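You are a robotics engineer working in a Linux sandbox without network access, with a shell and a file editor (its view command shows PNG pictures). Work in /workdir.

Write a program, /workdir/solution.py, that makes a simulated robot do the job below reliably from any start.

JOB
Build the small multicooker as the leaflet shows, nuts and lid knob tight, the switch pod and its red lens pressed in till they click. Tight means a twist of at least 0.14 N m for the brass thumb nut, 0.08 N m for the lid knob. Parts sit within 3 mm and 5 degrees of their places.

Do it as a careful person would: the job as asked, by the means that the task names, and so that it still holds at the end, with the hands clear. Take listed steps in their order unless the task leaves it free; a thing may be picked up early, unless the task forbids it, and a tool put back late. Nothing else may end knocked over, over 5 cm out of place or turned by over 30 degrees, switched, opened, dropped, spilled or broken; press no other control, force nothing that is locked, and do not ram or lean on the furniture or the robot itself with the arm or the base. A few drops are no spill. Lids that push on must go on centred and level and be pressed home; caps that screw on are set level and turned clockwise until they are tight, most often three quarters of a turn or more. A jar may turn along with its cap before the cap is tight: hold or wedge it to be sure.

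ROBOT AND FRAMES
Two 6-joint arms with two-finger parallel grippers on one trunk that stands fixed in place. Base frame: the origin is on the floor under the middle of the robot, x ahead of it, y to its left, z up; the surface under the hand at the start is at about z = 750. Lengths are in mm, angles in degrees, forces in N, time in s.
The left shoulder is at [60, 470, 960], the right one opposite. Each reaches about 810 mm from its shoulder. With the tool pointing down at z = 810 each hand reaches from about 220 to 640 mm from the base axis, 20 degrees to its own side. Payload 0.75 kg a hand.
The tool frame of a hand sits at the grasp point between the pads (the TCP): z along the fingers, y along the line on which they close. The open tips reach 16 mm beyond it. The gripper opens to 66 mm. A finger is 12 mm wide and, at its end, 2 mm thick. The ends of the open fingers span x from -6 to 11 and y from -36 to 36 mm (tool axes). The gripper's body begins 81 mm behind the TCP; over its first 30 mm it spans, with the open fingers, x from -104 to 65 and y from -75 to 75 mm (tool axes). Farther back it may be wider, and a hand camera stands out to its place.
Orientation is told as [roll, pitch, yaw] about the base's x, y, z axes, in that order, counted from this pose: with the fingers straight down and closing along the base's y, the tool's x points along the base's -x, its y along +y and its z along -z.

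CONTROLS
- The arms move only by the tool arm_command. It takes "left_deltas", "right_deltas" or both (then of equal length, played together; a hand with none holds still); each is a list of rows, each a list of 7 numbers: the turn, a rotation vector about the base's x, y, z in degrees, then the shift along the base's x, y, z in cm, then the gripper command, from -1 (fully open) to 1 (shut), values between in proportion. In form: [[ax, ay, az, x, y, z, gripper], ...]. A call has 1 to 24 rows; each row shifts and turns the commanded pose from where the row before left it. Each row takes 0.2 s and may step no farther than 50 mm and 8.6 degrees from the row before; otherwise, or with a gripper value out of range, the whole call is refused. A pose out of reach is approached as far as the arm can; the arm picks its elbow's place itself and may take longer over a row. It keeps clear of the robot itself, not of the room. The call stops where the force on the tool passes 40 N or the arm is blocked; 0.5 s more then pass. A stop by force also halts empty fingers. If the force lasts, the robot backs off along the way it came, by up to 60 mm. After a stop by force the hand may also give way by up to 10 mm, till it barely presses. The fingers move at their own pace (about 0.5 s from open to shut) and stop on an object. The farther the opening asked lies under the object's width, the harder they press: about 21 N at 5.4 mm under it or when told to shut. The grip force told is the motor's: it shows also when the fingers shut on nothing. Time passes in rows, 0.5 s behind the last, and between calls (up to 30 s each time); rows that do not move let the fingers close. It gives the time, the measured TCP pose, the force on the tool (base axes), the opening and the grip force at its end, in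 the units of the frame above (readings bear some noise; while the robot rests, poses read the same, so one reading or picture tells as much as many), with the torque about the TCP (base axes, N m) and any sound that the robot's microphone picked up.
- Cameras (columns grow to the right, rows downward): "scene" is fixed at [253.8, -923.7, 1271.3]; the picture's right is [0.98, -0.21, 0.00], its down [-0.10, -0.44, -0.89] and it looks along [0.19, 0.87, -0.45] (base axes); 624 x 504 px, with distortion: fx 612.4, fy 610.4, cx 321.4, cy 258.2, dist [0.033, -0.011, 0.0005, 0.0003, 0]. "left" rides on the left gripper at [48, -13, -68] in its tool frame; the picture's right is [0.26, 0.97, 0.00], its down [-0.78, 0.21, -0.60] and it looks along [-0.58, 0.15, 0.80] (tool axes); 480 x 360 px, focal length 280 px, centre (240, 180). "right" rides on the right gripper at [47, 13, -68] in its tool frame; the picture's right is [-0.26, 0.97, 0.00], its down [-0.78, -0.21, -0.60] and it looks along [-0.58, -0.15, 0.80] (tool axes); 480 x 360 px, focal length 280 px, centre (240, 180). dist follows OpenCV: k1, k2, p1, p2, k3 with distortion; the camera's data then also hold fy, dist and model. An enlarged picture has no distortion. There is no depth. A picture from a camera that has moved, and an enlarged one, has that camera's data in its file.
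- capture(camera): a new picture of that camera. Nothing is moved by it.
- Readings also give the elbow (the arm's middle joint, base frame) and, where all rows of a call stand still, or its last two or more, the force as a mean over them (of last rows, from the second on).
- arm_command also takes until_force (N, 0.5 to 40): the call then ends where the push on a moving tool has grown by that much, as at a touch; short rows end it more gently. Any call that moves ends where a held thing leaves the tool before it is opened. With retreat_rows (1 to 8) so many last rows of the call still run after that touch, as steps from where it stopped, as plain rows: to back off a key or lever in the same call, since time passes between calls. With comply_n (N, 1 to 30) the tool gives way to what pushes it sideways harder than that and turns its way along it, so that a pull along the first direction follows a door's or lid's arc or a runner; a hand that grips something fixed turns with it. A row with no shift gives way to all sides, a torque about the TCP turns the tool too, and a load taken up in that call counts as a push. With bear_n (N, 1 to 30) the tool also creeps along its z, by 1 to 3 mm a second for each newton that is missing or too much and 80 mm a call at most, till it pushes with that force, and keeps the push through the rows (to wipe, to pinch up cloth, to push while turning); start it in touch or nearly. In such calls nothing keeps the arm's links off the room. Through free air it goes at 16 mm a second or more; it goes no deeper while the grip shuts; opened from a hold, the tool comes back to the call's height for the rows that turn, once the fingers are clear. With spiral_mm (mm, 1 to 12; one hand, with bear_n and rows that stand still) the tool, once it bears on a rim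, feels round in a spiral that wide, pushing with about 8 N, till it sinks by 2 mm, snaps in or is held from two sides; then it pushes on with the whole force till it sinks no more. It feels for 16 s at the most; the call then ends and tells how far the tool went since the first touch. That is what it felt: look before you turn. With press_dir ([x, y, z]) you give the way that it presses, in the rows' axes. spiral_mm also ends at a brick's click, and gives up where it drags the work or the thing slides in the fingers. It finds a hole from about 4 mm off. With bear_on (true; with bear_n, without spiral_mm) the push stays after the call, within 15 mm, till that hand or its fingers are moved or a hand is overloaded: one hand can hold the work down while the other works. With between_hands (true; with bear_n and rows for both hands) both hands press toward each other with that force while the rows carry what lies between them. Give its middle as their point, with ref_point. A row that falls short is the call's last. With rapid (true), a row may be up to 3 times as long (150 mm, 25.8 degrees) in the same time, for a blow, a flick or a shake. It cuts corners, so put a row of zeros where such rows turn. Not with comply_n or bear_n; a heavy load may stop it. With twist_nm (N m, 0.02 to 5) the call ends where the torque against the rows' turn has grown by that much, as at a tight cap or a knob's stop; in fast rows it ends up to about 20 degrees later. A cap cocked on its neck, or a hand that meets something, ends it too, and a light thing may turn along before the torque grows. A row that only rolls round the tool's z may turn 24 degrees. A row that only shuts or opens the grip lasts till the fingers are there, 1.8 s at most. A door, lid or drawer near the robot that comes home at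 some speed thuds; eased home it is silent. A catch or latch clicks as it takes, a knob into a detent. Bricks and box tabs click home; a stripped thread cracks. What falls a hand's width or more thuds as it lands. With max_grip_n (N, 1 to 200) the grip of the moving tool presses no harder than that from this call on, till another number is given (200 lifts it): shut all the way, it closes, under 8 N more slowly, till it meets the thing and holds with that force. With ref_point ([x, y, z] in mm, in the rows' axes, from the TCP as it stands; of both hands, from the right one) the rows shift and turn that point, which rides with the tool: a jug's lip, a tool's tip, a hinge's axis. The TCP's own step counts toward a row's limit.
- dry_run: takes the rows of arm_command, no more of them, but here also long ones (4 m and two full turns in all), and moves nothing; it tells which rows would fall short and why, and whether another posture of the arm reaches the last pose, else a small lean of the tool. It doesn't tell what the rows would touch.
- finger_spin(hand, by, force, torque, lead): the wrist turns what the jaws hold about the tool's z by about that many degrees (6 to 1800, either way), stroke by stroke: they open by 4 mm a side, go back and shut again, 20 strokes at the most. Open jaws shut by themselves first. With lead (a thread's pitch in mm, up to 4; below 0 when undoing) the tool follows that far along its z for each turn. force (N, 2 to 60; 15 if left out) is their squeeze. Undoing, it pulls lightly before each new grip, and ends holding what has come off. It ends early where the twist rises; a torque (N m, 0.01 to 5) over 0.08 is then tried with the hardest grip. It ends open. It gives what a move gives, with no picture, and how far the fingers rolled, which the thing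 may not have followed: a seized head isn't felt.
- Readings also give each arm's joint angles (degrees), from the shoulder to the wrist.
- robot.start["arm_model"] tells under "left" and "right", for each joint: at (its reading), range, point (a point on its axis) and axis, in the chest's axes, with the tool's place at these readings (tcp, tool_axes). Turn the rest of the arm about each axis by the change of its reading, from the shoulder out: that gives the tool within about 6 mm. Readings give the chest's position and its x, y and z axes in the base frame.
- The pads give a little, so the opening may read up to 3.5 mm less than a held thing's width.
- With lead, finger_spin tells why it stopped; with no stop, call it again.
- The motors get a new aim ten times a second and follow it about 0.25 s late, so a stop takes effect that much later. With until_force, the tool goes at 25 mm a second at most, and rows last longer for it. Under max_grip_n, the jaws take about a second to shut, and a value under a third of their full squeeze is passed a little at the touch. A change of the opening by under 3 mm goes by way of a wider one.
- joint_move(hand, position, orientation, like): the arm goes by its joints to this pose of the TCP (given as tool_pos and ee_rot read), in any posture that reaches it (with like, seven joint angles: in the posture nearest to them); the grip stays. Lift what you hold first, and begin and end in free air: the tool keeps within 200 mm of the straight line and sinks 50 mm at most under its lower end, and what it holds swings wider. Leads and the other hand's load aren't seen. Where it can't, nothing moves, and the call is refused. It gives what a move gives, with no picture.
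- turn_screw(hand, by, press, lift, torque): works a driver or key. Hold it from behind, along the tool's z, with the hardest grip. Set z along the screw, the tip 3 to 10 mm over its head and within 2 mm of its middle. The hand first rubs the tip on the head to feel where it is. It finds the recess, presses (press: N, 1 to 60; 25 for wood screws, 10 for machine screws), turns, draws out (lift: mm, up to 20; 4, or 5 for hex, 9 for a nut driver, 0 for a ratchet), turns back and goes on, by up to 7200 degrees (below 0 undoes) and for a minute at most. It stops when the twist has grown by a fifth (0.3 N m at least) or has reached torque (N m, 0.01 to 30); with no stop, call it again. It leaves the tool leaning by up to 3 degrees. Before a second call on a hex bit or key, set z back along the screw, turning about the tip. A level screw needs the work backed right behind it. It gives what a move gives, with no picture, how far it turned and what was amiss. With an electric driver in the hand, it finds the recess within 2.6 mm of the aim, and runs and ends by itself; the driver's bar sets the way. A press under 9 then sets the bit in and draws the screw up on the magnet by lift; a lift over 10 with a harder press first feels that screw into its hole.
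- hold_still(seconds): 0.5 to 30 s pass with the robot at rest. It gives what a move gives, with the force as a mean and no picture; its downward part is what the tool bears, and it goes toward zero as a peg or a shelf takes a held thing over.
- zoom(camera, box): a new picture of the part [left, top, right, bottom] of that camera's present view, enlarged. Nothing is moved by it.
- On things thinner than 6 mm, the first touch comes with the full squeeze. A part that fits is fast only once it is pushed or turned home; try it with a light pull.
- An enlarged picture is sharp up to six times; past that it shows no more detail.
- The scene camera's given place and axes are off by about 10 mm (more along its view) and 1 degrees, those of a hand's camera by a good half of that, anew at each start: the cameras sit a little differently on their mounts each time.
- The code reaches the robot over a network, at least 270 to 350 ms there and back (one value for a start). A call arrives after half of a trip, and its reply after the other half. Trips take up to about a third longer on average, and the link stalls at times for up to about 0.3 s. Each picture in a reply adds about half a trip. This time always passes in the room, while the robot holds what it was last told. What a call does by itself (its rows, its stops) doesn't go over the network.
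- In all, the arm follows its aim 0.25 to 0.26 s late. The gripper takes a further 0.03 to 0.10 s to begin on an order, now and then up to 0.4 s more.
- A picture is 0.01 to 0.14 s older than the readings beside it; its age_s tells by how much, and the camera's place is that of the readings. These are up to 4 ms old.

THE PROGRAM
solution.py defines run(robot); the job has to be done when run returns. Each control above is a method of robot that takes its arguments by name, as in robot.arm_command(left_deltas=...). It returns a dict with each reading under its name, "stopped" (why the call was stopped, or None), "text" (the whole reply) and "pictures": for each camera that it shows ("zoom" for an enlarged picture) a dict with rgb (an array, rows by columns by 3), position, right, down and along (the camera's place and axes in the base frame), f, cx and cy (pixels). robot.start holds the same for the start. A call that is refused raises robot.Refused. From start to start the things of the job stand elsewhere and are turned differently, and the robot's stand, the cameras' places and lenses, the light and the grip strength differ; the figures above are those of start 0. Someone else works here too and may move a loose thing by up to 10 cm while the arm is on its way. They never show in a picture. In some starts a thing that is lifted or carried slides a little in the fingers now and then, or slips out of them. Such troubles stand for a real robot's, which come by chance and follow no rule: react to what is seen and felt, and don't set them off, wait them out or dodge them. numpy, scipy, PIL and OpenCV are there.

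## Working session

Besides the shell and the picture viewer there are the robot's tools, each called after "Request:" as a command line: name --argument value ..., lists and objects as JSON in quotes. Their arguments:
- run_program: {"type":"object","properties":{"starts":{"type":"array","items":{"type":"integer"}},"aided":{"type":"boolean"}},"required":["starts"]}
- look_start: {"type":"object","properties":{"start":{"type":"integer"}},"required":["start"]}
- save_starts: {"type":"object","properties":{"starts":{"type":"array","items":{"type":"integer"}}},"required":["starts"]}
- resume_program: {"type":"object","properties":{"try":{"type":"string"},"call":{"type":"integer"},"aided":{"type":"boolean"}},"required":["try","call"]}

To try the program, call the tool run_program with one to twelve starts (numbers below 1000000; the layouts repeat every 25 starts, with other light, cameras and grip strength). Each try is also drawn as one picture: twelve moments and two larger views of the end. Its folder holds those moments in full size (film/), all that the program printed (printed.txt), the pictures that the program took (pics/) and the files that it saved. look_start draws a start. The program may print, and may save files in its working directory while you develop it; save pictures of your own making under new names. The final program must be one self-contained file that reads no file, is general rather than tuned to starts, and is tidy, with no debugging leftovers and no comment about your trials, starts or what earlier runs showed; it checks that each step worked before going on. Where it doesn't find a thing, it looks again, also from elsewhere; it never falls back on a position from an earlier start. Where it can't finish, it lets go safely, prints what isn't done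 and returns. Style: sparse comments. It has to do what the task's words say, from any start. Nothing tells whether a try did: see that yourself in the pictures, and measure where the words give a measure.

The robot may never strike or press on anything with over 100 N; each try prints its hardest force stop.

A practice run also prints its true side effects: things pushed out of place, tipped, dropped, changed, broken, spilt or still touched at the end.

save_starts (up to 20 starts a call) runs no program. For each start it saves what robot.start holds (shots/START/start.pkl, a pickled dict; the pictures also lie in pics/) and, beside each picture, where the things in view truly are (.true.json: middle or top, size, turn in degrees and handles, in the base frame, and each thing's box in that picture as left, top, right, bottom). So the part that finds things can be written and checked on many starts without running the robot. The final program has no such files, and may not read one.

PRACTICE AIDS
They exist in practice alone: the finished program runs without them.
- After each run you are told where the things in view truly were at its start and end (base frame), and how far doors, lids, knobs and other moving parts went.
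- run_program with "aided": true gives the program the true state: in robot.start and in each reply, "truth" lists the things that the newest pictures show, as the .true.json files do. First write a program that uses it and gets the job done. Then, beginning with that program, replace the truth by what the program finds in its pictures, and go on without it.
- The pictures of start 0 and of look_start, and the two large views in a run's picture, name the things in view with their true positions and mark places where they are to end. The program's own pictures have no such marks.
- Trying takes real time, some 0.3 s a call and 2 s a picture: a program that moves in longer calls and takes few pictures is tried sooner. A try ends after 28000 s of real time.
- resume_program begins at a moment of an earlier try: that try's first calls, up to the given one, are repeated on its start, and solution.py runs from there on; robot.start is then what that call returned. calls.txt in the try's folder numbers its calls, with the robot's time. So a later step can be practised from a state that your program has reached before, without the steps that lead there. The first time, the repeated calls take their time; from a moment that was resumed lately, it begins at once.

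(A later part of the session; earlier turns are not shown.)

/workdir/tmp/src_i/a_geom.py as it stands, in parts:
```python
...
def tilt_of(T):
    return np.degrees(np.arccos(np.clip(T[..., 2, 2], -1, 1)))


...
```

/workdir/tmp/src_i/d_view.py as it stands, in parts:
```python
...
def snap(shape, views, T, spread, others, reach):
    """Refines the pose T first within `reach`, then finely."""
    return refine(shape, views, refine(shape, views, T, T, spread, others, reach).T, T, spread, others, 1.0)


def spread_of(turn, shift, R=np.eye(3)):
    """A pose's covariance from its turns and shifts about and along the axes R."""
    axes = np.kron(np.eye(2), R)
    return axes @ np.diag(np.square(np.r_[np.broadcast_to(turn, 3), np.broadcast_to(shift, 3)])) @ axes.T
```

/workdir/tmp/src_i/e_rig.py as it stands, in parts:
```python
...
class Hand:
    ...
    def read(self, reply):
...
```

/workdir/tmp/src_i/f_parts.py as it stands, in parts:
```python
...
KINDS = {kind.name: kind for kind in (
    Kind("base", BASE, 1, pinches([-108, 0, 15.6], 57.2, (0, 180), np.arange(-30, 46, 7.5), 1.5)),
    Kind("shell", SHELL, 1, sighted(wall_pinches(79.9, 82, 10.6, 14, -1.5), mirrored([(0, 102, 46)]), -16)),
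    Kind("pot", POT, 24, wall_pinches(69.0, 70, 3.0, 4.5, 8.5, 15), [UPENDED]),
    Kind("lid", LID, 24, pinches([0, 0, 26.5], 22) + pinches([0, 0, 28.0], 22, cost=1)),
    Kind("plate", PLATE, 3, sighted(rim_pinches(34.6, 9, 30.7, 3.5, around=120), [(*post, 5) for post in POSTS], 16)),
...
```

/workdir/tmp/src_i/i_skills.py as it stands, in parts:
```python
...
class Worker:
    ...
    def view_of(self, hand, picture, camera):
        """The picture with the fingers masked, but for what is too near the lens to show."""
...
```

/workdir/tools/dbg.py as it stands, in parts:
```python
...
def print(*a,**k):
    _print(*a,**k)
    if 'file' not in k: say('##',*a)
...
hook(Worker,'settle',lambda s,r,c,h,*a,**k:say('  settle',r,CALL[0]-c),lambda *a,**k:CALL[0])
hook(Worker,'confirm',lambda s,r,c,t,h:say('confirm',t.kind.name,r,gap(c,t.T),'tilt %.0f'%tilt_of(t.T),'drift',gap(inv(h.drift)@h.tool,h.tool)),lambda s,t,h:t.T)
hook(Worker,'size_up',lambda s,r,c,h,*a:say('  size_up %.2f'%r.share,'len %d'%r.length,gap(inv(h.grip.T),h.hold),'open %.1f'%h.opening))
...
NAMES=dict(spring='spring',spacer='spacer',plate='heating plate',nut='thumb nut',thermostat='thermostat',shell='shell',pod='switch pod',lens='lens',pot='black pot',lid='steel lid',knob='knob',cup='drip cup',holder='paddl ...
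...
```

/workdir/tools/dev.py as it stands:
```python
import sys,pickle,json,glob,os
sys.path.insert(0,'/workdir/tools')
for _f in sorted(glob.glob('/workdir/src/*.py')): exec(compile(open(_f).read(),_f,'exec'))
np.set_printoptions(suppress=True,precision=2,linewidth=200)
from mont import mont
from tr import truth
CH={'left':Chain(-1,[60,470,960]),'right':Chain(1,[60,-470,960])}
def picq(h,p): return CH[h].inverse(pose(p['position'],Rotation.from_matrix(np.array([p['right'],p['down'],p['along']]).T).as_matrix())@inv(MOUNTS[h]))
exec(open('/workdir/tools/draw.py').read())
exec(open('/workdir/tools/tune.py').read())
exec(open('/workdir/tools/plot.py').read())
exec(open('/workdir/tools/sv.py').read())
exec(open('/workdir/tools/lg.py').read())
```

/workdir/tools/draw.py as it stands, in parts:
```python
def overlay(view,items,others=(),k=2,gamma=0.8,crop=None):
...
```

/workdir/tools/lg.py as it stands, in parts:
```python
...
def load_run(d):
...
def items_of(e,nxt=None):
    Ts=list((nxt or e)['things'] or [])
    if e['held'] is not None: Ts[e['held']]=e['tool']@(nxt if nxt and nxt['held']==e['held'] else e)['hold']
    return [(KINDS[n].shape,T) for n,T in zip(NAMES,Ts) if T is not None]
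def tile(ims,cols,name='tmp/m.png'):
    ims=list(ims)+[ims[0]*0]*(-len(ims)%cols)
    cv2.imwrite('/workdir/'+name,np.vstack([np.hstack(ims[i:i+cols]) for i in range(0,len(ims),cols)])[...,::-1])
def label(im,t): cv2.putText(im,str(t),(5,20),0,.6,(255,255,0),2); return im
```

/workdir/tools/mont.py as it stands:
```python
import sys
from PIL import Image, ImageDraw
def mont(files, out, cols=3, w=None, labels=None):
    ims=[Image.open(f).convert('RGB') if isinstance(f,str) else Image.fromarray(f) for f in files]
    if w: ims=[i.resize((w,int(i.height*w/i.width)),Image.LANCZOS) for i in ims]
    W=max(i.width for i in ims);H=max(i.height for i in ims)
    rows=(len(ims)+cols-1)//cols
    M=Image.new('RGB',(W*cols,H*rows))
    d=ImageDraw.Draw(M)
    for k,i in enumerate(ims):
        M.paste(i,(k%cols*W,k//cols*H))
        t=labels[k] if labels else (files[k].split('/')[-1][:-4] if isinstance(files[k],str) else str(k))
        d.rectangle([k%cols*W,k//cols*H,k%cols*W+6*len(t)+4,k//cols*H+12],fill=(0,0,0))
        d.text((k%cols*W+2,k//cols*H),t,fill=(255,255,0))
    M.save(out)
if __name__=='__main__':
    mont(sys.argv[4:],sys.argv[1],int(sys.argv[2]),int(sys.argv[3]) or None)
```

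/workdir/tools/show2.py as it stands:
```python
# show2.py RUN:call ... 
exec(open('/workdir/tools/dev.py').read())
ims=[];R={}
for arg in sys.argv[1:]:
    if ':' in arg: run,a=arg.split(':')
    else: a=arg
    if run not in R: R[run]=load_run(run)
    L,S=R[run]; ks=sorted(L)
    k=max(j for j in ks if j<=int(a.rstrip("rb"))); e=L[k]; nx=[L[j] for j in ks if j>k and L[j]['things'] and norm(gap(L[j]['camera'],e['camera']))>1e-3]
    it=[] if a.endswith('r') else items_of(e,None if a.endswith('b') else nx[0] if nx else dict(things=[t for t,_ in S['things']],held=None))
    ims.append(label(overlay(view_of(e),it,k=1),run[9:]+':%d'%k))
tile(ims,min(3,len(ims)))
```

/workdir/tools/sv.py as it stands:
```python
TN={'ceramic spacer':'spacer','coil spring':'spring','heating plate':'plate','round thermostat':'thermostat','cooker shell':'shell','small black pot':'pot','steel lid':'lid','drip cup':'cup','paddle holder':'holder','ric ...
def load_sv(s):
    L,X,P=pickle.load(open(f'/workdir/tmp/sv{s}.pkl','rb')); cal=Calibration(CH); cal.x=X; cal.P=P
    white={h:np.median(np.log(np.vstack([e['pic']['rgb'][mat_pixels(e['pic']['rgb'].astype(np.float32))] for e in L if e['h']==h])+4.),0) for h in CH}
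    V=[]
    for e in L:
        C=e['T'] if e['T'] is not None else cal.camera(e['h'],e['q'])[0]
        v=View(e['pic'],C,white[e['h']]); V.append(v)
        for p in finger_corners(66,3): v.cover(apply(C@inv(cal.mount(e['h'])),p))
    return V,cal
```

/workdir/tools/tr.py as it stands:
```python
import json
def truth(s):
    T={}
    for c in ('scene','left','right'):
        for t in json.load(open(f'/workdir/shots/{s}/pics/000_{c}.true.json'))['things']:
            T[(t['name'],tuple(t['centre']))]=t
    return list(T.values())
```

View /workdir/tmp/m.png

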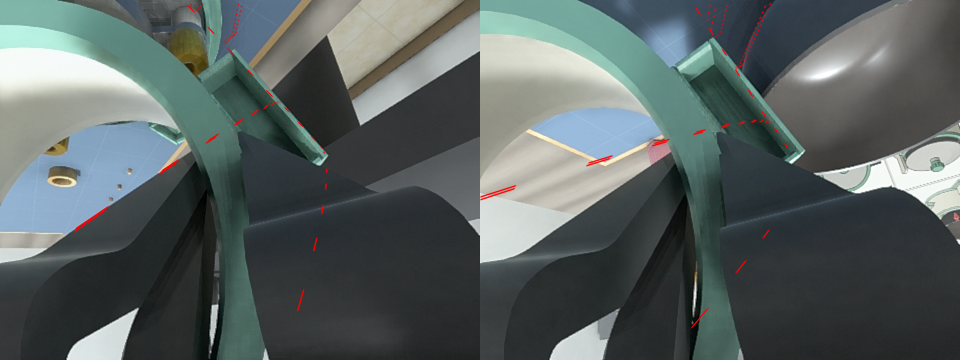

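```bash
cd /workdir && sed -i "s/    if e\['held'\] is not None: Ts\[e/    if len(Ts)<len(NAMES): return []\n    if e['held'] is not None: Ts[e/" tools/lg.py; for f in runs/04[5-9]*/trace.txt runs/050*/trace.txt; do grep -a -B5 PRESSED $f | awk '/settle/{s=$1} /SOUND/{snd=snd" "$3"@"($1-s-1)} /PRESSED/{printf "%s %s%s; ",$3,$4,snd; snd=""}'; done; echo; awk '$1>=885 && $1<=972' runs/050_start120/trace.txt | grep -v detect | grep -a -v "search\|cooker" | cut -c1-130 | head -90; python tools/show2.py 050_start120:897 905 913 925 940 950 957 050_start107:369 380
```

```text
pod True 'snap'@0; lens True 'snap'@1; pod True 'snap'@1; lens True 'snap'@2; pod True 'snap'@1; lens True 'snap'@2; pod True 'snap'@0; lens True 'snap'@2; pod True 'snap'@1; lens True 'snap'@1; pod True 'snap'@1; lens True 'snap'@2; pod True 'snap'@0; pod True 'snap'@0; lens True 'snap'@2; pod True 'snap'@0; lens False; pod True 'snap'@1; lens True 'snap'@3; pod True 'snap'@0; pod True 'snap'@1; pod True 'snap'@0; lens True 'snap'@2; pod True 'snap'@0; lens True 'snap'@1; pod True 'snap'@0; lens True 'snap'@1; pod True 'snap'@1; lens True 'snap'@1; pod True 'snap'@546; lens True 'snap'@2; pod True 'snap'@1; lens False 'pop'@6; pod False; lens False; 
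 885   size_up 0.63 len 650 [ 0.5  0.9  1.5  0.2 -0.2 -0.1] open 16.6
 885   parent 0.63 len 421 [ 0.   0.1 -0.1 -0.3 -0.  -0.5]
 885 lined up [ 0.8 -0.3  1.  -0.6  0.7 45.3]
 886   touch [ 0.7 -0.5 -0.5  1.1  0.6  4.5] F [-1.5, -1.6, 10.4]
 887   wiggle 1.8 39.20035142671361 [ 0.7 -0.5 -0.4  4.4  3.7 43.4]
 888   touch [ 0.9 -0.9 -0.4  3.7  3.2  4.6] F [1.8, -1.2, 12.2]
 890   size_up 0.62 len 670 [-0.2  3.1  1.5  3.3  0.9 -1.8] open 16.6
 890   parent 0.61 len 319 [-0.1  0.   0.  -0.4 -0.3 -0.1]
 892   size_up 0.66 len 669 [-0.3  3.1  1.1  3.3  0.9 -1.9] open 16.6
 892   parent 0.65 len 385 [ 0.   0.1 -0.   0.6  0.3 -0.6]
 894   size_up 0.65 len 664 [-0.3  3.   1.1  3.2  0.9 -1.9] open 16.6
 894   parent 0.63 len 392 [-0.1 -0.1  0.  -0.9 -0.3  0.1]
 896   size_up 0.63 len 683 [ 0.1  3.3  2.5  3.2  0.9 -1.8] open 16.6
 896   parent 0.65 len 386 [ 0.   0.1  0.1  0.9  0.4 -0.8]
 896 lined up [-0.4 -0.1 -1.5 -0.8 -1.7 48.4]
 897   touch [ 0.9 -0.4 -0.4  2.2  0.3  5.2] F [-3.3, -1.8, 11.7]
 898   wiggle 2.6 39.91894139065744 [ 0.5 -0.5 -0.7  6.3  1.7 43.6]
 899   touch [ 0.9 -0.7 -0.1  5.6  1.1  5.2] F [0.7, -0.4, 12.2]
 901   size_up 0.64 len 714 [-0.9  5.9  1.4  7.2  1.9 -4.4] open 16.6
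 901   parent 0.66 len 268 [ 0.1  0.   0.2  0.7 -0.7 -1. ]
 903   size_up 0.63 len 695 [-0.9  6.   1.1  7.2  1.9 -4.4] open 16.6
 903   parent 0.64 len 291 [-0.1  0.  -0.3 -0.2  0.5 -0.7]
 905   size_up 0.61 len 695 [-0.8  6.   1.3  7.2  1.9 -4.3] open 16.6
 905   parent 0.55 len 197 [-0.  -0.1  0.3 -0.8 -0.7 -0.1]
 907   size_up 0.61 len 695 [-0.9  6.1  1.1  7.2  1.8 -4.4] open 16.6
 907   parent 0.53 len 229 [-0.1  0.  -0.1 -0.  -0.1  0. ]
 907 lined up [-0.  -0.   0.6 -0.6 -0.1 46.2]
 908   touch [ 0.6 -0.2  0.4  0.5  2.6  4.7] F [-1.9, -2.3, 10.9]
 909   wiggle 1.8 39.45705086839234 [ 0.6 -0.3 -0.1  1.4  6.2 43.2]
 910   touch [ 1.  -0.6 -0.2  1.4  6.3  4.9] F [1.4, 1.6, 12.1]
 912   size_up 0.59 len 692 [ 0.1  3.9  2.2  5.3  1.2 -3.3] open 16.6
 912   parent 0.61 len 205 [ 0.  -0.   0.4  2.1 -1.   0. ]
 914   size_up 0.65 len 721 [-1.   7.   1.3  8.5  2.1 -5.2] open 16.6
 914   parent 0.55 len 321 [ 0.1  0.1  0.3  1.3  0.6 -0.7]
 916   size_up 0.64 len 701 [-1.   7.   1.2  8.5  2.  -5.2] open 16.5
 916   parent 0.58 len 215 [-0.  -0.   0.  -0.4 -0.1 -0.9]
 916 lined up [ 0.3 -0.  -0.1 -0.4  0.2 47.9]
 917   touch [ 1.  -0.2 -0.6  1.9  2.   5.8] F [-1.7, -0.8, 12.8]
 918   wiggle 3.2 40.58442904715446 [ 0.5 -0.3 -0.9  5.5  3.6 44.3]
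 919   touch [ 0.9 -0.6 -0.7  4.5  3.9  5.9] F [1.4, -0.4, 13.5]
 920 ## Setback: the paddle does not go in
 921   touch [-0.1  0.   0.2 -0.9 -0.3  0.5] F [0.2, 1.2, -2.9]
 921 ===== paddle t=1688 cpu=83 wall=3748
 922 travel right [ 374. -239.  965.] err [-0.4  0.7 -0.1  0.8  1.  -3.3]
 923   size_up 0.55 len 709 [ 0.4  6.9  3.3  8.9  1.6 -5.4] open 16.5
 923   parent 0.46 len 165 [-0.  -0.   0.9  1.6 -1.2 -0.1]
 925   size_up 0.60 len 747 [ 0.9  7.2  4.8  9.2  1.9 -5.6] open 16.5
 925   parent 0.62 len 265 [-0.   0.  -0.1  0.1 -0.2  0.2]
 927   size_up 0.57 len 708 [-0.   6.6  2.1  8.4  1.4 -5.2] open 16.5
 927   parent 0.55 len 245 [-0.   0.  -0.3 -0.   0.2  0.2]
 929   size_up 0.59 len 701 [-0.   6.5  2.   8.4  1.4 -5.2] open 16.5
 929   parent 0.55 len 195 [-0.  -0.1  0.4 -0.1 -0.2  0.1]
 930 lined up [-0.   0.2 -0.1 -1.2  0.7 45.3]
 931   touch [ 0.5 -0.  -0.2 -0.6  2.   4.7] F [-1.5, -0.4, 9.2]
 932   wiggle 1.8 39.45527645220807 [ 0.5 -0.4 -0.2  1.3  5.8 43.4]
 933   touch [ 0.5 -0.3 -0.   0.6  3.7  4.8] F [0.5, 0.6, 10.4]
 935   size_up 0.58 len 717 [ 0.9  7.1  4.2  9.3  1.6 -5.6] open 16.5
 935   parent 0.34 len 130 [0. 0. 0. 0. 0. 0.]
 937   size_up 0.61 len 702 [ 0.1  6.6  1.9  8.6  1.2 -5.3] open 16.5
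 937   parent 0.47 len 332 [-0.1  0.   0.4  0.9 -1.1  0.1]
 939   size_up 0.58 len 703 [ 0.2  6.7  2.1  8.6  1.1 -5.3] open 16.5
 939   parent 0.49 len 262 [-0.1  0.  -0.1  0.9  0.7 -0.8]
 941   size_up 0.58 len 702 [ 0.1  6.6  1.7  8.5  0.9 -5.3] open 16.5
 941   parent 0.42 len 322 [-0.  -0.3  1.9  0.3 -1.2 -1.1]
 942 lined up [-0.1  0.1  0.1 -1.5  1.5 46.3]
 943   touch [ 0.6 -0.2 -0.2  0.1  1.9  5.7] F [-1.3, -0.3, 12.1]
 944   wiggle 2.6 40.44584845781742 [-0.  -0.  -0.1  0.8  1.8 40. ]
 945   touch [-0.3  0.3 -0.  -1.4 -0.9 -2.4] F [0.7, 1.0, 0.7]
 946   touch [-0.3  0.4 -0.2 -0.7 -0.9 -0.5] F [0.7, 0.0, 2.0]
 947   touch [ 0.5 -0.4 -0.2  0.5  0.8  3.7] F [0.0, 0.0, 8.8]
 948   touch [ 1.2 -0.8 -0.7  2.6  2.7 10.7] F [-2.2, -1.1, 16.6]
 949   wiggle 2.6 5.304125545462398 [ 0.1  0.2 -0.3  1.   1.3  6.6]
 950   touch [-0.2  0.3 -0.1 -2.2  0.3  1.1] F [-0.4, -0.1, 2.0]
 952   touch [ 0.2 -0.4 -0.1 -0.4 -0.3  3.9] F [0.1, 0.7, -2.4]
 954 travel right [ 374. -257.  988.] err [-0.1  0.1 -0.6  2.2 -1.2 -0.3]
 955   parent 0.43 len 294 [-0.   0.2 -1.  -0.1 -0.1  0.2]
 957 travel right [ 366. -225. 1009.] err [-0.2  0.2  0.1  0.6  0.7 -1.4]
 958   parent 0.50 len 648 [ 0.4  0.2  0.1  1.6 -0.8 -0. ]
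 958 inspect False 0.07 [ 0.1 -0.2  0.2 -1.6 -0.   0.2] [-1.8 -3.  -0.2  2.3 -1.6 11. ]
 958 ## Setback: the paddle is not on its seat
 958 ===== paddle t=1748 cpu=86 wall=3897
 958 PICK paddle right [ 373. -236.  896.] tilt 4 -> seat tilt 0
 959 travel right [ 371. -234.  982.] err [-0.1  0.1 -0.2 -0.4 -0.5 -0.6]
 961 travel right [ 596. -153.  939.] err [-0.4 -0.5 -0.1  0.8 -1.9  1.7]
 964 travel right [ 300. -216.  962.] err [-0.1 -0.1 -0.  -3.  -0.1  0.8]
 966 travel right [ 338. -270.  876.] err [-0.5  0.3 -0.1 -0.3 -0.9 -4.9]
 970 travel right [ 383. -286.  877.] err [-0.6  0.6 -0.  -0.1  0.9 -0.1]
 972 found [('paddle', 370, -251, 765, 91)]
 972 confirm paddle False [-88.4  13.8   1.2 -11.7 -79.6 -62.6] tilt 91 drift [ 0.2  0.1  0.1 -0.2  1.1 -0.4]
 972 picked False open 65.9 of 8.0
```

View /workdir/tmp/m.png

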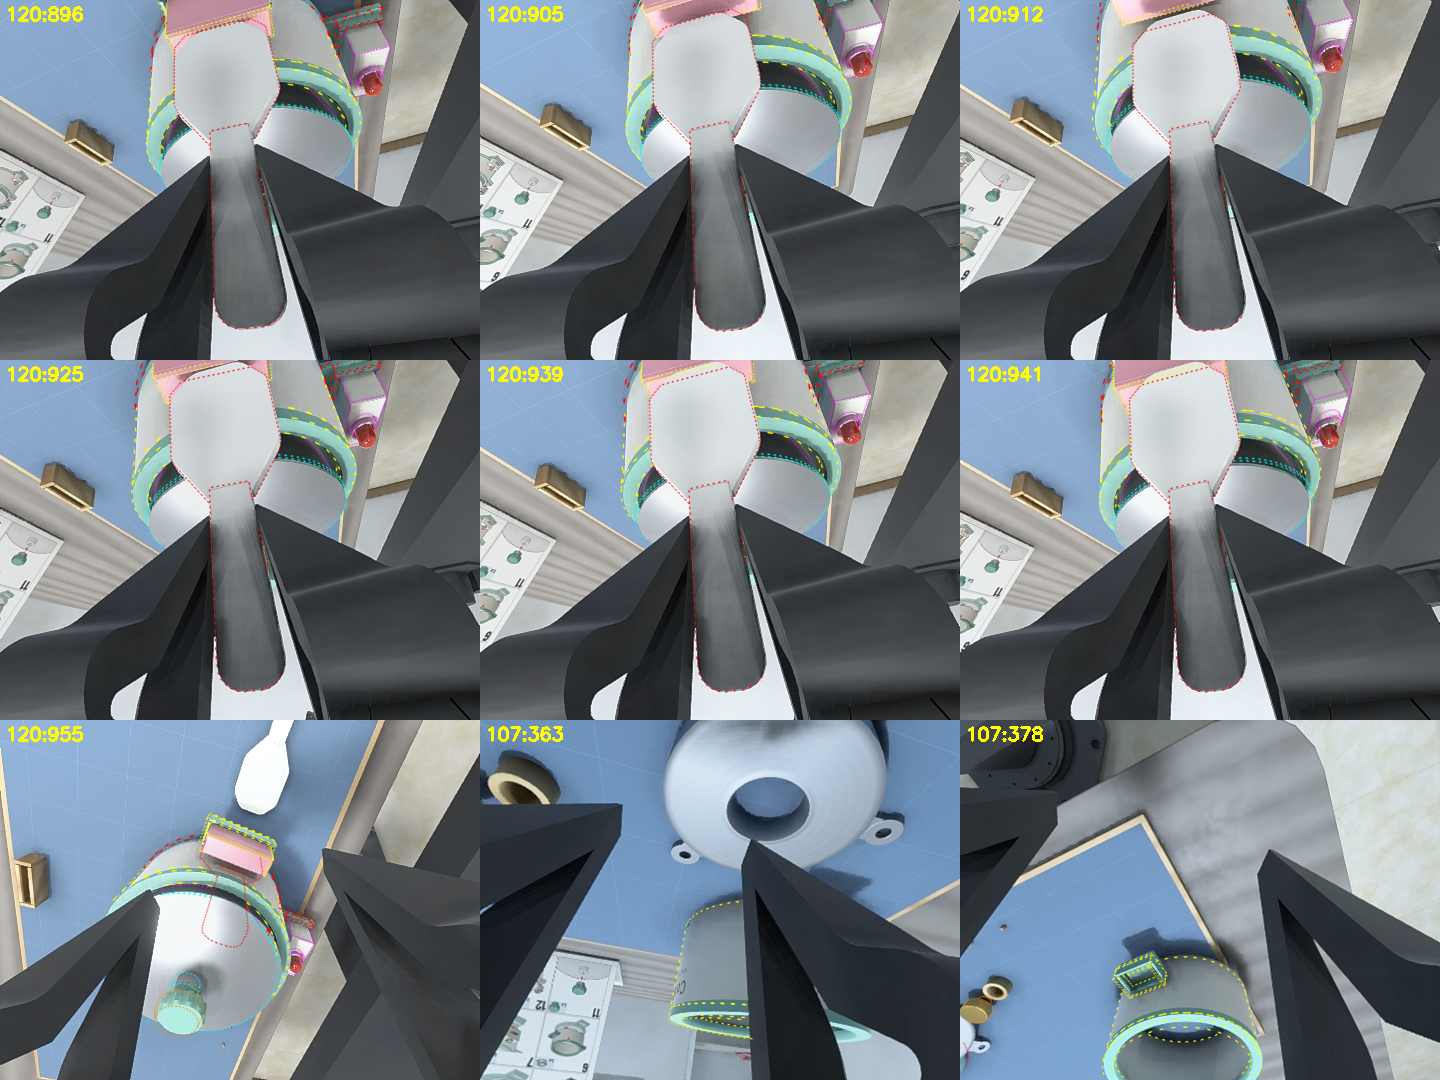

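```bash
cd /workdir && awk '$1>=868 && $1<=885' runs/050_start120/trace.txt | grep -v detect | cut -c1-130; cat > tmp/t3.py <<'E'
exec(open('tools/dev.py').read())
L,S=load_run('050_start120'); ks=sorted(L); ims=[]
for k in (883,885,896,907,916,929):
    k=max(j for j in ks if j<=k); e=L[k]; nx=[L[j] for j in ks if j>k][0]; v=view_of(e)
    for it in ([],items_of(e,nx)):
        im=overlay(v,it,k=3)[0:240,450:930]; ims.append(label(np.ascontiguousarray(im),k))
tile(ims,4)
E
python tmp/t3.py; for f in runs/04[5-9]*/trace.txt runs/050*/trace.txt; do awk -v f=$f '/===== paddle/{p=1} p&&/picked True/{printf "%s w%s ",substr(f,6,12),$7} p&&/wiggle/{printf "W"} p&&/built/{print " built"}' $f; done
```

```text
 868   cooker 0.58/0.54 len 5074 [ 0.2 -0.6  0.3  0. ]
 868   parent 0.66 len 3822 [ 0.  -0.1  0.   0.  -0.  -0. ]
 868 inspect True 0.55 [-0.4 -0.   0.1 -0.8 -0.3 -0.9] [ 0.4  0.  -0.1  0.   0.   0.9]
 868 built holder 
 868 ===== paddle t=1602 cpu=80 wall=3529
 868 PICK paddle right [ 594. -117.  831.] tilt 25 -> seat tilt 22
 869 travel right [ 573. -118.  914.] err [-0.  -0.1  0.1 -0.7 -0.5  0.7]
 870 confirm paddle True [-0.1 -0.   0.3  1.2  1.4 -1.5] tilt 2 drift [0. 0. 0. 0. 0. 0.]
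 871   settle [ 0.2 -1.5  0.8] 1
 875   settle [ 0.   0.1 -0. ] 4
 876 picked True open 16.6 of 18.0
 878 travel right [ 373. -237.  966.] err [-0.4  0.2 -0.  -1.3 -2.3 -5.7]
 879   size_up 0.67 len 667 [ 0.5  2.   2.3  0.5 -0.2 -0.3] open 16.6
 879   cooker 0.56/0.63 len 2350 [-0.1  0.2  0.6  0. ]
 879   parent 0.68 len 399 [ 0.   0.1  0.2  0.2 -0.1 -0.7]
 881   size_up 0.64 len 650 [ 0.6  0.9  1.6  0.2 -0.2 -0.1] open 16.6
 881   parent 0.66 len 420 [ 0.   0.1  0.  -0.2 -0.1 -0.5]
 883   size_up 0.69 len 662 [ 0.5  2.   2.2  0.4 -0.2 -0.2] open 16.6
 883   parent 0.69 len 401 [ 0.1  0.1  0.1  0.3 -0.  -0.9]
 885   size_up 0.63 len 650 [ 0.5  0.9  1.5  0.2 -0.2 -0.1] open 16.6
 885   parent 0.63 len 421 [ 0.   0.1 -0.1 -0.3 -0.  -0.5]
 885 lined up [ 0.8 -0.3  1.  -0.6  0.7 45.3]
045_start0/t w19.0 W built
045_start2/t w18.0 045_start2/t w8.0  built
047_start13/ w18.0  built
047_start17/ w18.0  built
047_start22/ w19.0  built
050_start103 w19.0 W built
050_start104 w18.0 050_start104 w8.0  built
050_start106 w8.0  built
050_start110 w20.0 W built
050_start120 w18.0 WWWWWWW
```

View /workdir/tmp/m.png

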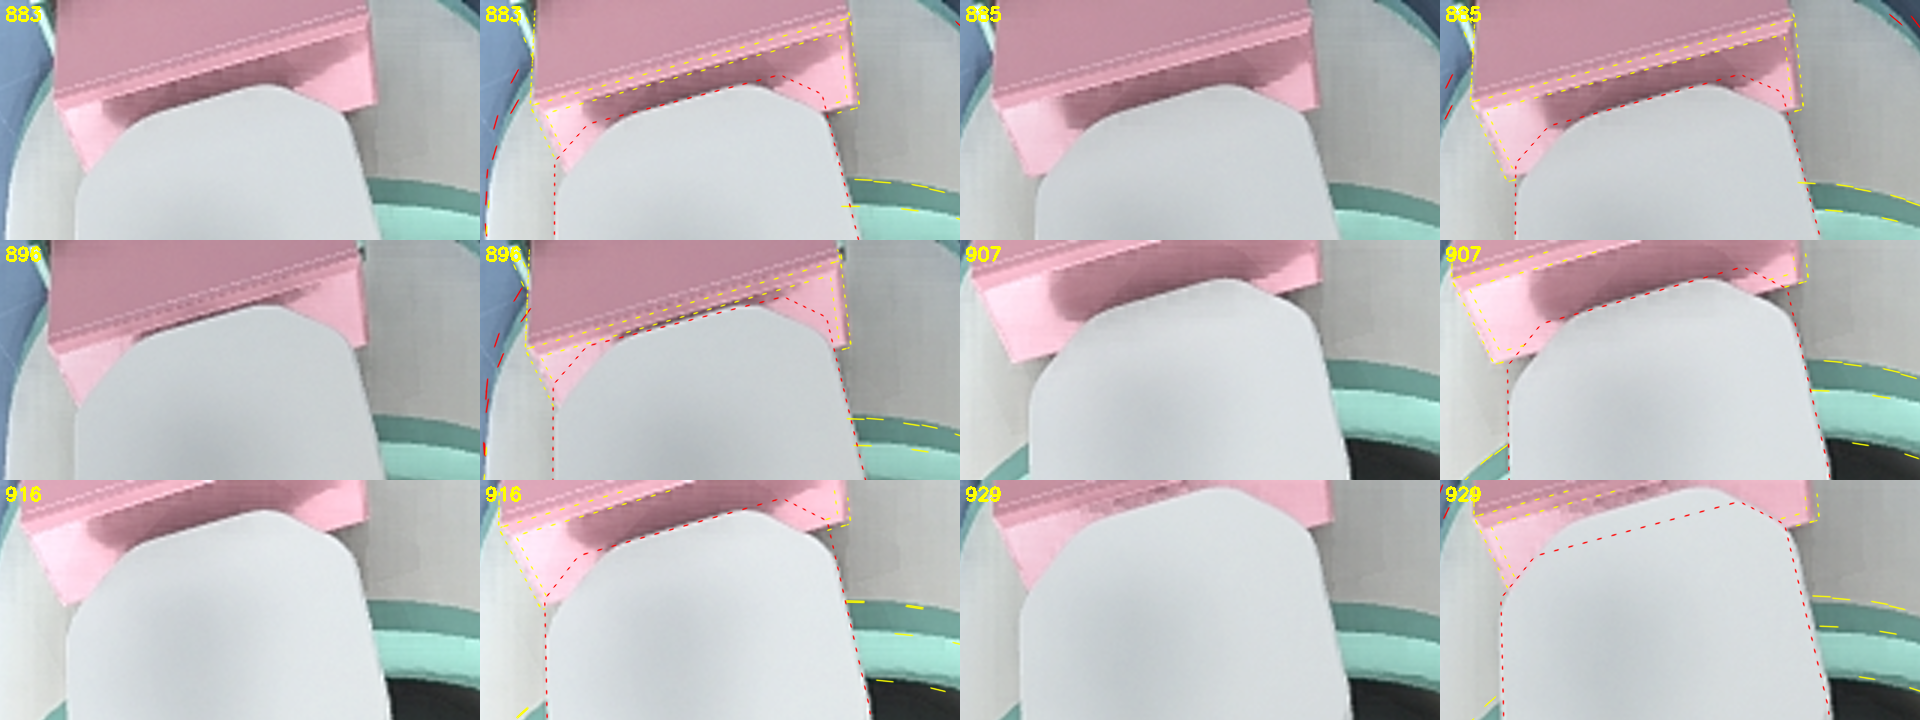

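```bash
cd /workdir && cat > tmp/t4.py <<'E'
exec(open('tools/dev.py').read())
import re
for s in (120,103,104,106,110,101):
    run='050_start%d'%s; L,S=load_run(run); ks=sorted(L); out=[]
    cur=None
    for l in open('runs/%s/trace.txt'%run,errors='ignore'):
        m=re.match(r' *(\d+) ===== (\w+)',l)
        if m: cur=m[2]
        m=re.match(r' *(\d+) (confirm (cup|holder)|inspect)',l)
        if not m or (m[2]=='inspect' and cur not in('cup','holder')): continue
        name=m[3] or cur; k=int(m[1]); kind=KINDS[name]
        if k not in L or k-1 not in L: continue
        nx=[L[j] for j in ks if j>k]
        if not nx: continue
        T=nx[0]['things'][NAMES.index(name)]
        if T is None: continue
        views=[view_of(L[k-1]),view_of(L[k])]
        others=[(KINDS[n].shape,U) for n,U in zip(NAMES,nx[0]['things']) if U is not None and n!=name]
        fs=[snap(kind.shape,views,U,spread_of(1,1),others,1.0) for U in (T,T@kind.over)]
        print(s,k,m[2][:7],name,'tilt %.0f'%tilt_of(T),'asis %.2f %d  flipped %.2f %d'%(fs[0].share,fs[0].length,fs[1].share,fs[1].length),' gain %.0f'%((fs[0].share-.3)*fs[0].length-(fs[1].share-.3)*fs[1].length),'diff share %.2f'%((fs[0].share*fs[0].length-fs[1].share*fs[1].length)/(fs[0].length-fs[1].length)))
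E
python tmp/t4.py; awk '$1>=355 && $1<=385' runs/050_start107/trace.txt | cut -c1-130; python tools/show2.py 050_start107:371r 373r 375r 050_start120:868 050_start110:9999r; sed -n 216,232p src/f_parts.py
```

```text
120 782 confirm cup tilt 2 asis 0.70 2286  flipped 0.72 1556  gain 267 diff share 0.67
120 801 confirm cup tilt 1 asis 0.76 2436  flipped 0.92 1324  gain 307 diff share 0.58
120 821 inspect cup tilt 0 asis 0.65 1628  flipped 0.88 568  gain 242 diff share 0.53
120 825 confirm holder tilt 89 asis 0.54 2594  flipped 0.68 1654  gain 0 diff share 0.30
120 843 confirm holder tilt 1 asis 0.65 2321  flipped 0.81 1487  gain 43 diff share 0.35
120 868 inspect holder tilt 0 asis 0.57 1936  flipped 0.77 1101  gain -8 diff share 0.29
103 829 confirm cup tilt 0 asis 0.68 2720  flipped 0.75 1627  gain 299 diff share 0.57
103 846 confirm cup tilt 1 asis 0.72 2679  flipped 0.93 1361  gain 265 diff share 0.50
103 881 confirm cup tilt 0 asis 0.89 2390  flipped 0.94 1235  gain 609 diff share 0.83
103 884 confirm cup tilt 0 asis 0.81 2413  flipped 0.91 1279  gain 450 diff share 0.70
103 900 inspect cup tilt 0 asis 0.64 2240  flipped 0.63 1098  gain 396 diff share 0.65
103 904 confirm holder tilt 1 asis 0.85 2662  flipped 0.88 1883  gain 388 diff share 0.80
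103 925 inspect holder tilt 0 asis 0.87 2188  flipped 0.88 1378  gain 459 diff share 0.87
104 720 confirm cup tilt 1 asis 0.74 2516  flipped 0.88 1258  gain 379 diff share 0.60
104 738 inspect cup tilt 0 asis 0.62 2481  flipped 0.75 1258  gain 223 diff share 0.48
104 742 confirm holder tilt 1 asis 0.83 2611  flipped 0.79 1679  gain 558 diff share 0.90
104 760 inspect holder tilt 0 asis 0.87 2226  flipped 0.86 1335  gain 521 diff share 0.88
106 463 confirm cup tilt 1 asis 0.69 2669  flipped 0.84 1628  gain 169 diff share 0.46
106 776 confirm cup tilt 1 asis 0.71 2438  flipped 0.88 1317  gain 246 diff share 0.52
106 796 inspect cup tilt 0 asis 0.62 1776  flipped 0.87 621  gain 217 diff share 0.49
106 800 confirm holder tilt 0 asis 0.83 2448  flipped 0.90 1560  gain 366 diff share 0.71
106 818 inspect holder tilt 0 asis 0.76 2016  flipped 0.82 1143  gain 337 diff share 0.69
110 644 confirm cup tilt 1 asis 0.65 2489  flipped 0.84 1321  gain 151 diff share 0.43
110 857 confirm cup tilt 2 asis 0.80 2309  flipped 0.82 1563  gain 345 diff share 0.76
110 879 inspect cup tilt 0 asis 0.82 1914  flipped 0.85 1146  gain 370 diff share 0.78
110 883 confirm holder tilt 1 asis 0.87 2436  flipped 0.87 1524  gain 522 diff share 0.87
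110 899 confirm holder tilt 1 asis 0.87 2447  flipped 0.90 1583  gain 444 diff share 0.81
110 909 confirm holder tilt 1 asis 0.87 2353  flipped 0.90 1515  gain 426 diff share 0.81
110 927 inspect holder tilt 0 asis 0.88 1890  flipped 0.90 1040  gain 472 diff share 0.86
101 51 confirm cup tilt 91 asis 0.83 2610  flipped 0.91 2231  gain 29 diff share 0.38
 355   touch [-0.2 -0.   0.4 -0.4  0.3  2.3] F [-0.9, -1.5, 10.0]
 357   touch [-0.  -0.2  0.2  0.8  0.1  0.5] F [0.9, 0.3, -2.4]
 360   cooker 0.61/0.61 len 6157 [-0.1  0.1 -0.5  0. ]
 360   parent 0.61 len 5883 [ 0.3 -0.3  0.  -0.1 -0.  -0.5]
 360 inspect True 0.78 [ 0.1  0.  -0.  -0.4  0.3 -0. ] [-0.1 -0.   0.   0.   0.   0. ]
 360 built spacer 
 360 ===== plate t=710 cpu=92 wall=1325
 360 PICK plate left [339. 221. 768.] tilt 23 -> seat tilt 22
 362 travel left [319. 186. 839.] err [ 0.4  0.1  0.3 -1.2  1.7 -1.5]
 363 confirm plate True [-0.3  1.1 -0.5  0.5  0.8  0.4] tilt 1 drift [ 0.1  0.2  0.  -1.5 -0.6 -0.5]
 364   settle [-0.8 -0.9 -1.2] 1
 365   settle [-0.7  0.2 -0.7] 1
 366 picked True open 31.4 of 30.7
 367 STOPPED arm_command stopped in row 20 (left hand): the held thing left the tool; the commanded pose is now the measured one
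 367 ## Setback: stopped in row 20 (left hand): the held thing left the tool; the commanded pose is now the measured one
 368 ===== plate t=731 cpu=92 wall=1357
 370 travel right [ 317. -134.  970.] err [-0.4 -0.1  0.3  2.3 -0.2 -1.9]
 371   detect plate 0.09 [ 217. -111.  767.]
 372 travel right [ 209. -184.  966.] err [ 0.2 -0.3  0.2  0.7 -2.   1.4]
 373   detect plate 0.09 [ 215. -110.  767.]
 374 travel right [ 425. -141.  978.] err [-0.1  0.2  0.3  1.3 -2.2 -0.6]
 375   detect plate 0.07 [ 405. -106.  784.]
 377 travel left [262. 412. 959.] err [ 0.  -0.3  0.2 -0.6  0.3 -0.9]
 378   detect plate 0.09 [449. 421. 759.]
 380 travel right [ 523. -546.  966.] err [-0.1 -0.1 -0.3 -0.7 -1.6 -3.6]
 381   detect plate 0.05 [ 560. -561.  762.]
 383 travel left [520. 259. 971.] err [-0.4 -0.3 -0.2 -2.3 -1.5  1.3]
 384   detect plate 0.11 [705.  70. 764.]
    Kind("holder", HOLDER, 2, pinches([0, 0, 38.0], 16, beyond=4) + pinches([0, 0, 36.0], 56, (90,), beyond=4)
         + pinches([0, 0, 25.0], 56, (90,), cost=1), [LYING, ON_EDGE, UPENDED]),
    Kind("pod", POD, 1, pinches([0, 0, 30.0], 50, (0, 180), beyond=5) + pinches([0, 0, 34.0], 28, (90, 270), beyond=5, cost=0.5)
         + pinches([0, 0, 34.0], 33, (70, 110, 250, 290), cost=8) + pinches([0, 0, 34.0], 55, (-18, 18, 162, 198), cost=8),
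         [ON_EDGE.T, LYING, LYING.T, ON_EDGE], presses=pinches([0, 0, 39.4], 32 - SPARE, (0, 180), LEANS[8:17], 0)),
    Kind("cup", CUP, 2, pinches([0, 0, 28.0], 24, beyond=4) + pinches([0, 0, 28.0], 36, (90,), beyond=4)
         + pinches([0, 0, 20.0], 24, cost=1) + pinches([0, 0, 20.0], 36, (90,), cost=1), [LYING, ON_EDGE, UPENDED]),
    Kind("knob", KNOB, 24, screw_pinch(13.5, 33.6) + pinches([0, 0, 18.0], 33.6, leans=ALL_ROUND), [UPENDED, LYING, rot(0, 66)]),
    Kind("thermostat", THERMOSTAT, 24, pinches([0, 0, 19.0], 32, beyond=2.5)
         + pinches([0, 0, 17.5], 32, leans=ALL_ROUND, cost=1) + top_pinches(22, 32), [UPENDED, rot(0, 53), LYING]),
    Kind("nut", NUT, 24, screw_pinch(10.5, 19.6) + pinches([0, 0, 13.0], 19.6) + pinches([0, 0, 9.0], 19.6, leans=ALL_ROUND, cost=1)
         + top_pinches(16, 19.6) + end_pinches(18), [LYING, UPENDED]),
    Kind("lens", LENS, 24, pinches([0, 0, 13.0], 14, beyond=2.5) + pinches([0, 0, 10.0], 14, leans=ALL_ROUND, cost=1)
         + top_pinches(15, 14), [LYING], presses=pinches([0, 0, 14.0], 1 - SPARE, leans=LEANS[8:17], beyond=-7)),
    Kind("spring", SPRING, 24, pinches([0, 0, 11.0], 23.6) + pinches([0, 0, 12.5], 23.6, beyond=2, cost=0.5)
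         + top_pinches(15.8, 23.6) + end_pinches(16), [LYING], True),
    Kind("spacer", SPACER, 24, pinches([0, 0, 8.0], 16, beyond=2.5) + top_pinches(13, 16) + end_pinches(14), [LYING], True))}
```

View /workdir/runs/050_start107/film.png

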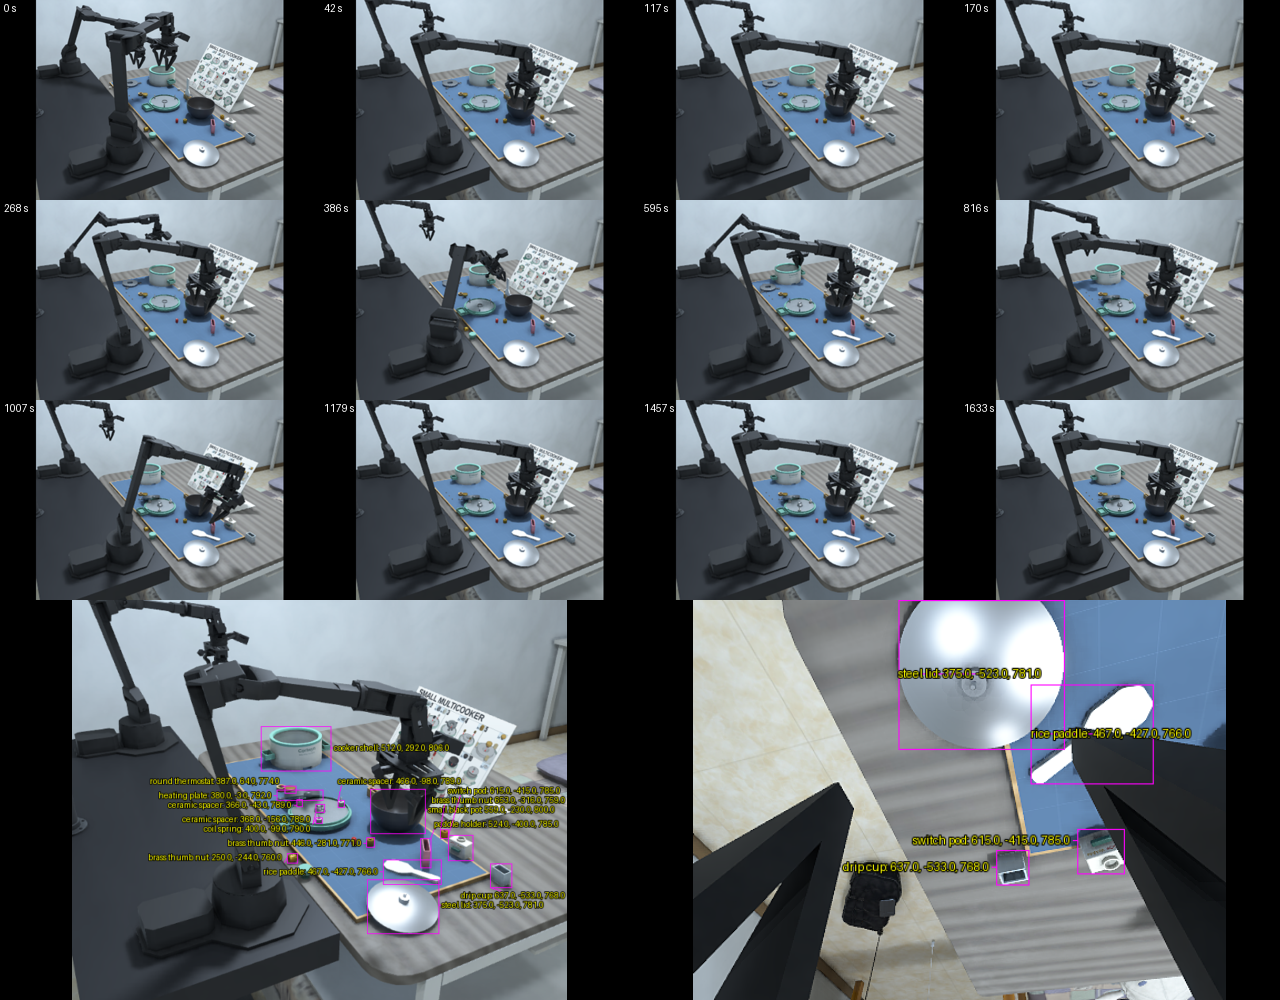

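```bash
cd /workdir && grep -a "found" runs/050_start107/trace.txt | head -4 | cut -c1-800;  awk '$1>=24 && $1<=150' runs/050_start107/trace.txt | grep -a "detect\|confirm\|PICK" | awk '$4>0.2 || $2!="detect"' | cut -c1-100 | head -30; echo; awk '$1>=425 && $1<=540' runs/050_start24/trace.txt | grep -a "detect\|confirm\|PICK\|found\|search" | awk '$4>0.15 || $2!="detect"' | cut -c1-130 | head -30; cat tmp/w3.py | head -30; cat tmp/t_find.py | head -30
```

```text
 130 ## Setback: the spacer cannot be found
 160 found [('base', 442, -71, 784, 0), ('shell', 584, 227, 805, 0), ('pot', 556, -231, 800, 0), ('lid', 372, -524, 780, 10), ('plate', 375, 274, 768, 1), ('paddle', 591, -71, 829, 2), ('holder', 521, -401, 785, 0), ('pod', 615, -415, 784, 2), ('cup', 633, -535, 766, 1), ('knob', 248, -314, 763, 0), ('thermostat', 384, 63, 774, 0), ('nut', 443, -282, 771, 0), ('nut', 247, -245, 760, 90), ('nut', 650, -317, 759, 0), ('lens', 408, -262, 773, 0), ('spring', 623, -59, 770, 0), ('spacer', 611, 56, 768, 0), ('spacer', 247, 290, 757, 0), ('spacer', 647, 36, 757, 0)]
 461 ## Setback: the plate cannot be found
 558 ## Setback: the plate cannot be found
  24   detect paddle 0.42 [592. -71. 764.]
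  24   detect spring 0.44 [622. -59. 762.]
  24   detect spacer 0.38 [ 633. -519.  757.]
  27   detect spring 0.38 [ 621. -543.  761.]
  27   detect spacer 0.31 [ 620. -539.  758.]
  27   detect nut 0.27 [ 608. -247.  772.]
  27   detect spring 0.29 [507. 387. 765.]
  27   detect spacer 0.29 [562. 382. 758.]
  30   detect spring 0.29 [507. 387. 765.]
  30   detect spacer 0.29 [562. 382. 758.]
  33   detect spacer 0.35 [623. -58. 766.]
  33   detect spacer 0.29 [562. 382. 758.]
  36   detect spacer 0.30 [329. 235. 770.]
  39   detect spacer 0.29 [562. 382. 758.]
  41   detect spacer 0.27 [225. 351. 758.]
  44   detect spacer 0.27 [493. 368. 763.]
  47   detect spacer 0.24 [566. 369. 772.]
  50   detect spacer 0.21 [228. 360. 758.]
  58   detect spacer 0.34 [494. 384. 768.]
  61   detect spacer 0.22 [ 230. -656.  758.]
  66   detect spacer 0.22 [ 253. -283.  758.]
  74   detect spacer 0.29 [636.  30. 762.]
  81   detect spacer 0.25 [ 631. -558.  758.]
  87   detect spacer 0.34 [561. 376. 770.]
 105   detect spacer 0.21 [607. 380. 755.]
 108   detect spacer 0.29 [ 251. -337.  770.]
 111   detect spacer 0.45 [349. 328. 770.]
 119   detect spacer 0.28 [ 623. -566.  758.]
 124   detect spacer 0.21 [603. 369. 772.]
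 127   detect spacer 0.29 [ 227. -489.  758.]

 425   search 0.22 share 0.61
 425   detect thermostat 0.24 [241.  48. 766.]
 428   detect thermostat 0.18 [241.  48. 766.]
 430   detect thermostat 0.28 [249. 303. 766.]
 433   detect thermostat 0.18 [ 571. -493.  778.]
 438   detect thermostat 0.17 [433. 385. 778.]
 441   detect thermostat 0.22 [ 246. -328.  766.]
 444   detect thermostat 0.18 [472. 385. 779.]
 447   detect thermostat 0.25 [ 639. -295.  768.]
 449   detect thermostat 0.22 [ 213. -435.  766.]
 457   detect thermostat 0.22 [ 213. -435.  766.]
 469   detect thermostat 0.16 [222.  22. 766.]
 472   detect thermostat 0.17 [ 251. -322.  767.]
 483   detect thermostat 0.21 [429. 386. 778.]
 490   detect thermostat 0.34 [315. 386. 765.]
 493   detect thermostat 0.19 [308. 362. 765.]
 496   detect thermostat 0.23 [480. 386. 775.]
 513   detect thermostat 0.35 [408. 392. 766.]
 519   detect thermostat 0.17 [ 514. -264.  778.]
 524   detect thermostat 0.16 [ 661. -269.  766.]
 527 ## Setback: the thermostat cannot be found
 529 found [('thermostat', 291, 30, 773, 0)]
 529 PICK thermostat right [291.  30. 773.] tilt 0 -> seat tilt 0
 534   search 0.70 share 0.82
 534 confirm thermostat True [-0.3 -0.1 -0.  -0.4  0.1 -0. ] tilt 0 drift [ 0.1 -0.1 -0.   0.5  0.6 -0.2]
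import sys; sys.argv=sys.argv[:1]
exec(open('/workdir/tools/why.py').read())
def from_run(k,path):
    j=Tele(k); S=pickle.load(open(path,'rb')); j.rig.cal.x=S['x']; W=j.world=World(S['origin']); W.leaflet=Block(PALE,S['leaflet'])
    for t,(T,b) in zip(W.things,S['things']): t.T,t.built=T,b
    j.site,j.kept,j.done=S['site'],S['kept'],S['done']; return j
if __name__=='x':
    j=from_run(7,'/workdir/runs/044_start7/state_56.pkl'); W=j.world
    f=W.all('spacer')[2]; pts=apply(f.T,SPACER.points[::7]); d=-np.min([s.distance(apply(inv(T),pts),0) for s,T in W.solids([f])],0); print(d.max(),np.mean(d>.5))
    f.T=W.laid(f.kind,np.eye(3),[247,291]); print(W.origin,W.all('spring')[0].middle-W.origin)
    sp=W.all("spring")[0]; T0=sp.T
    try: j.build(STEPS[0])
    except Setback as e: print(e)
    print(j.out,[t.kind.name for t in j.fixed])
    sp.T=T0; sp.built=False; W.things=[t for t in W.things if t.kind.name in('base','spring')]; why(j,W.all('spring')[0])
exec(open('/workdir/tools/dev.py').read())
for r in sys.argv[1:]:
    L,S=load_run(r); ks=sorted(L); V=[view_of(L[c]) for c in ks]
    class F(Worker):
        def __init__(s): s.world=World(S['origin']); s.k=14
        def look_at(s,p,d,a): print('  look at',p,d); return None,EZ
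        def look(s,h): s.k+=1; return V[s.k-1]
        def look_closely(s,*a): return s.look(0)
    f=F()
    try: f.find(f.world.things,V[:14]); print(r,'ok',[t.middle.round() for t in f.world.all('nut')])
    except IndexError: print(r,'out of views')
```

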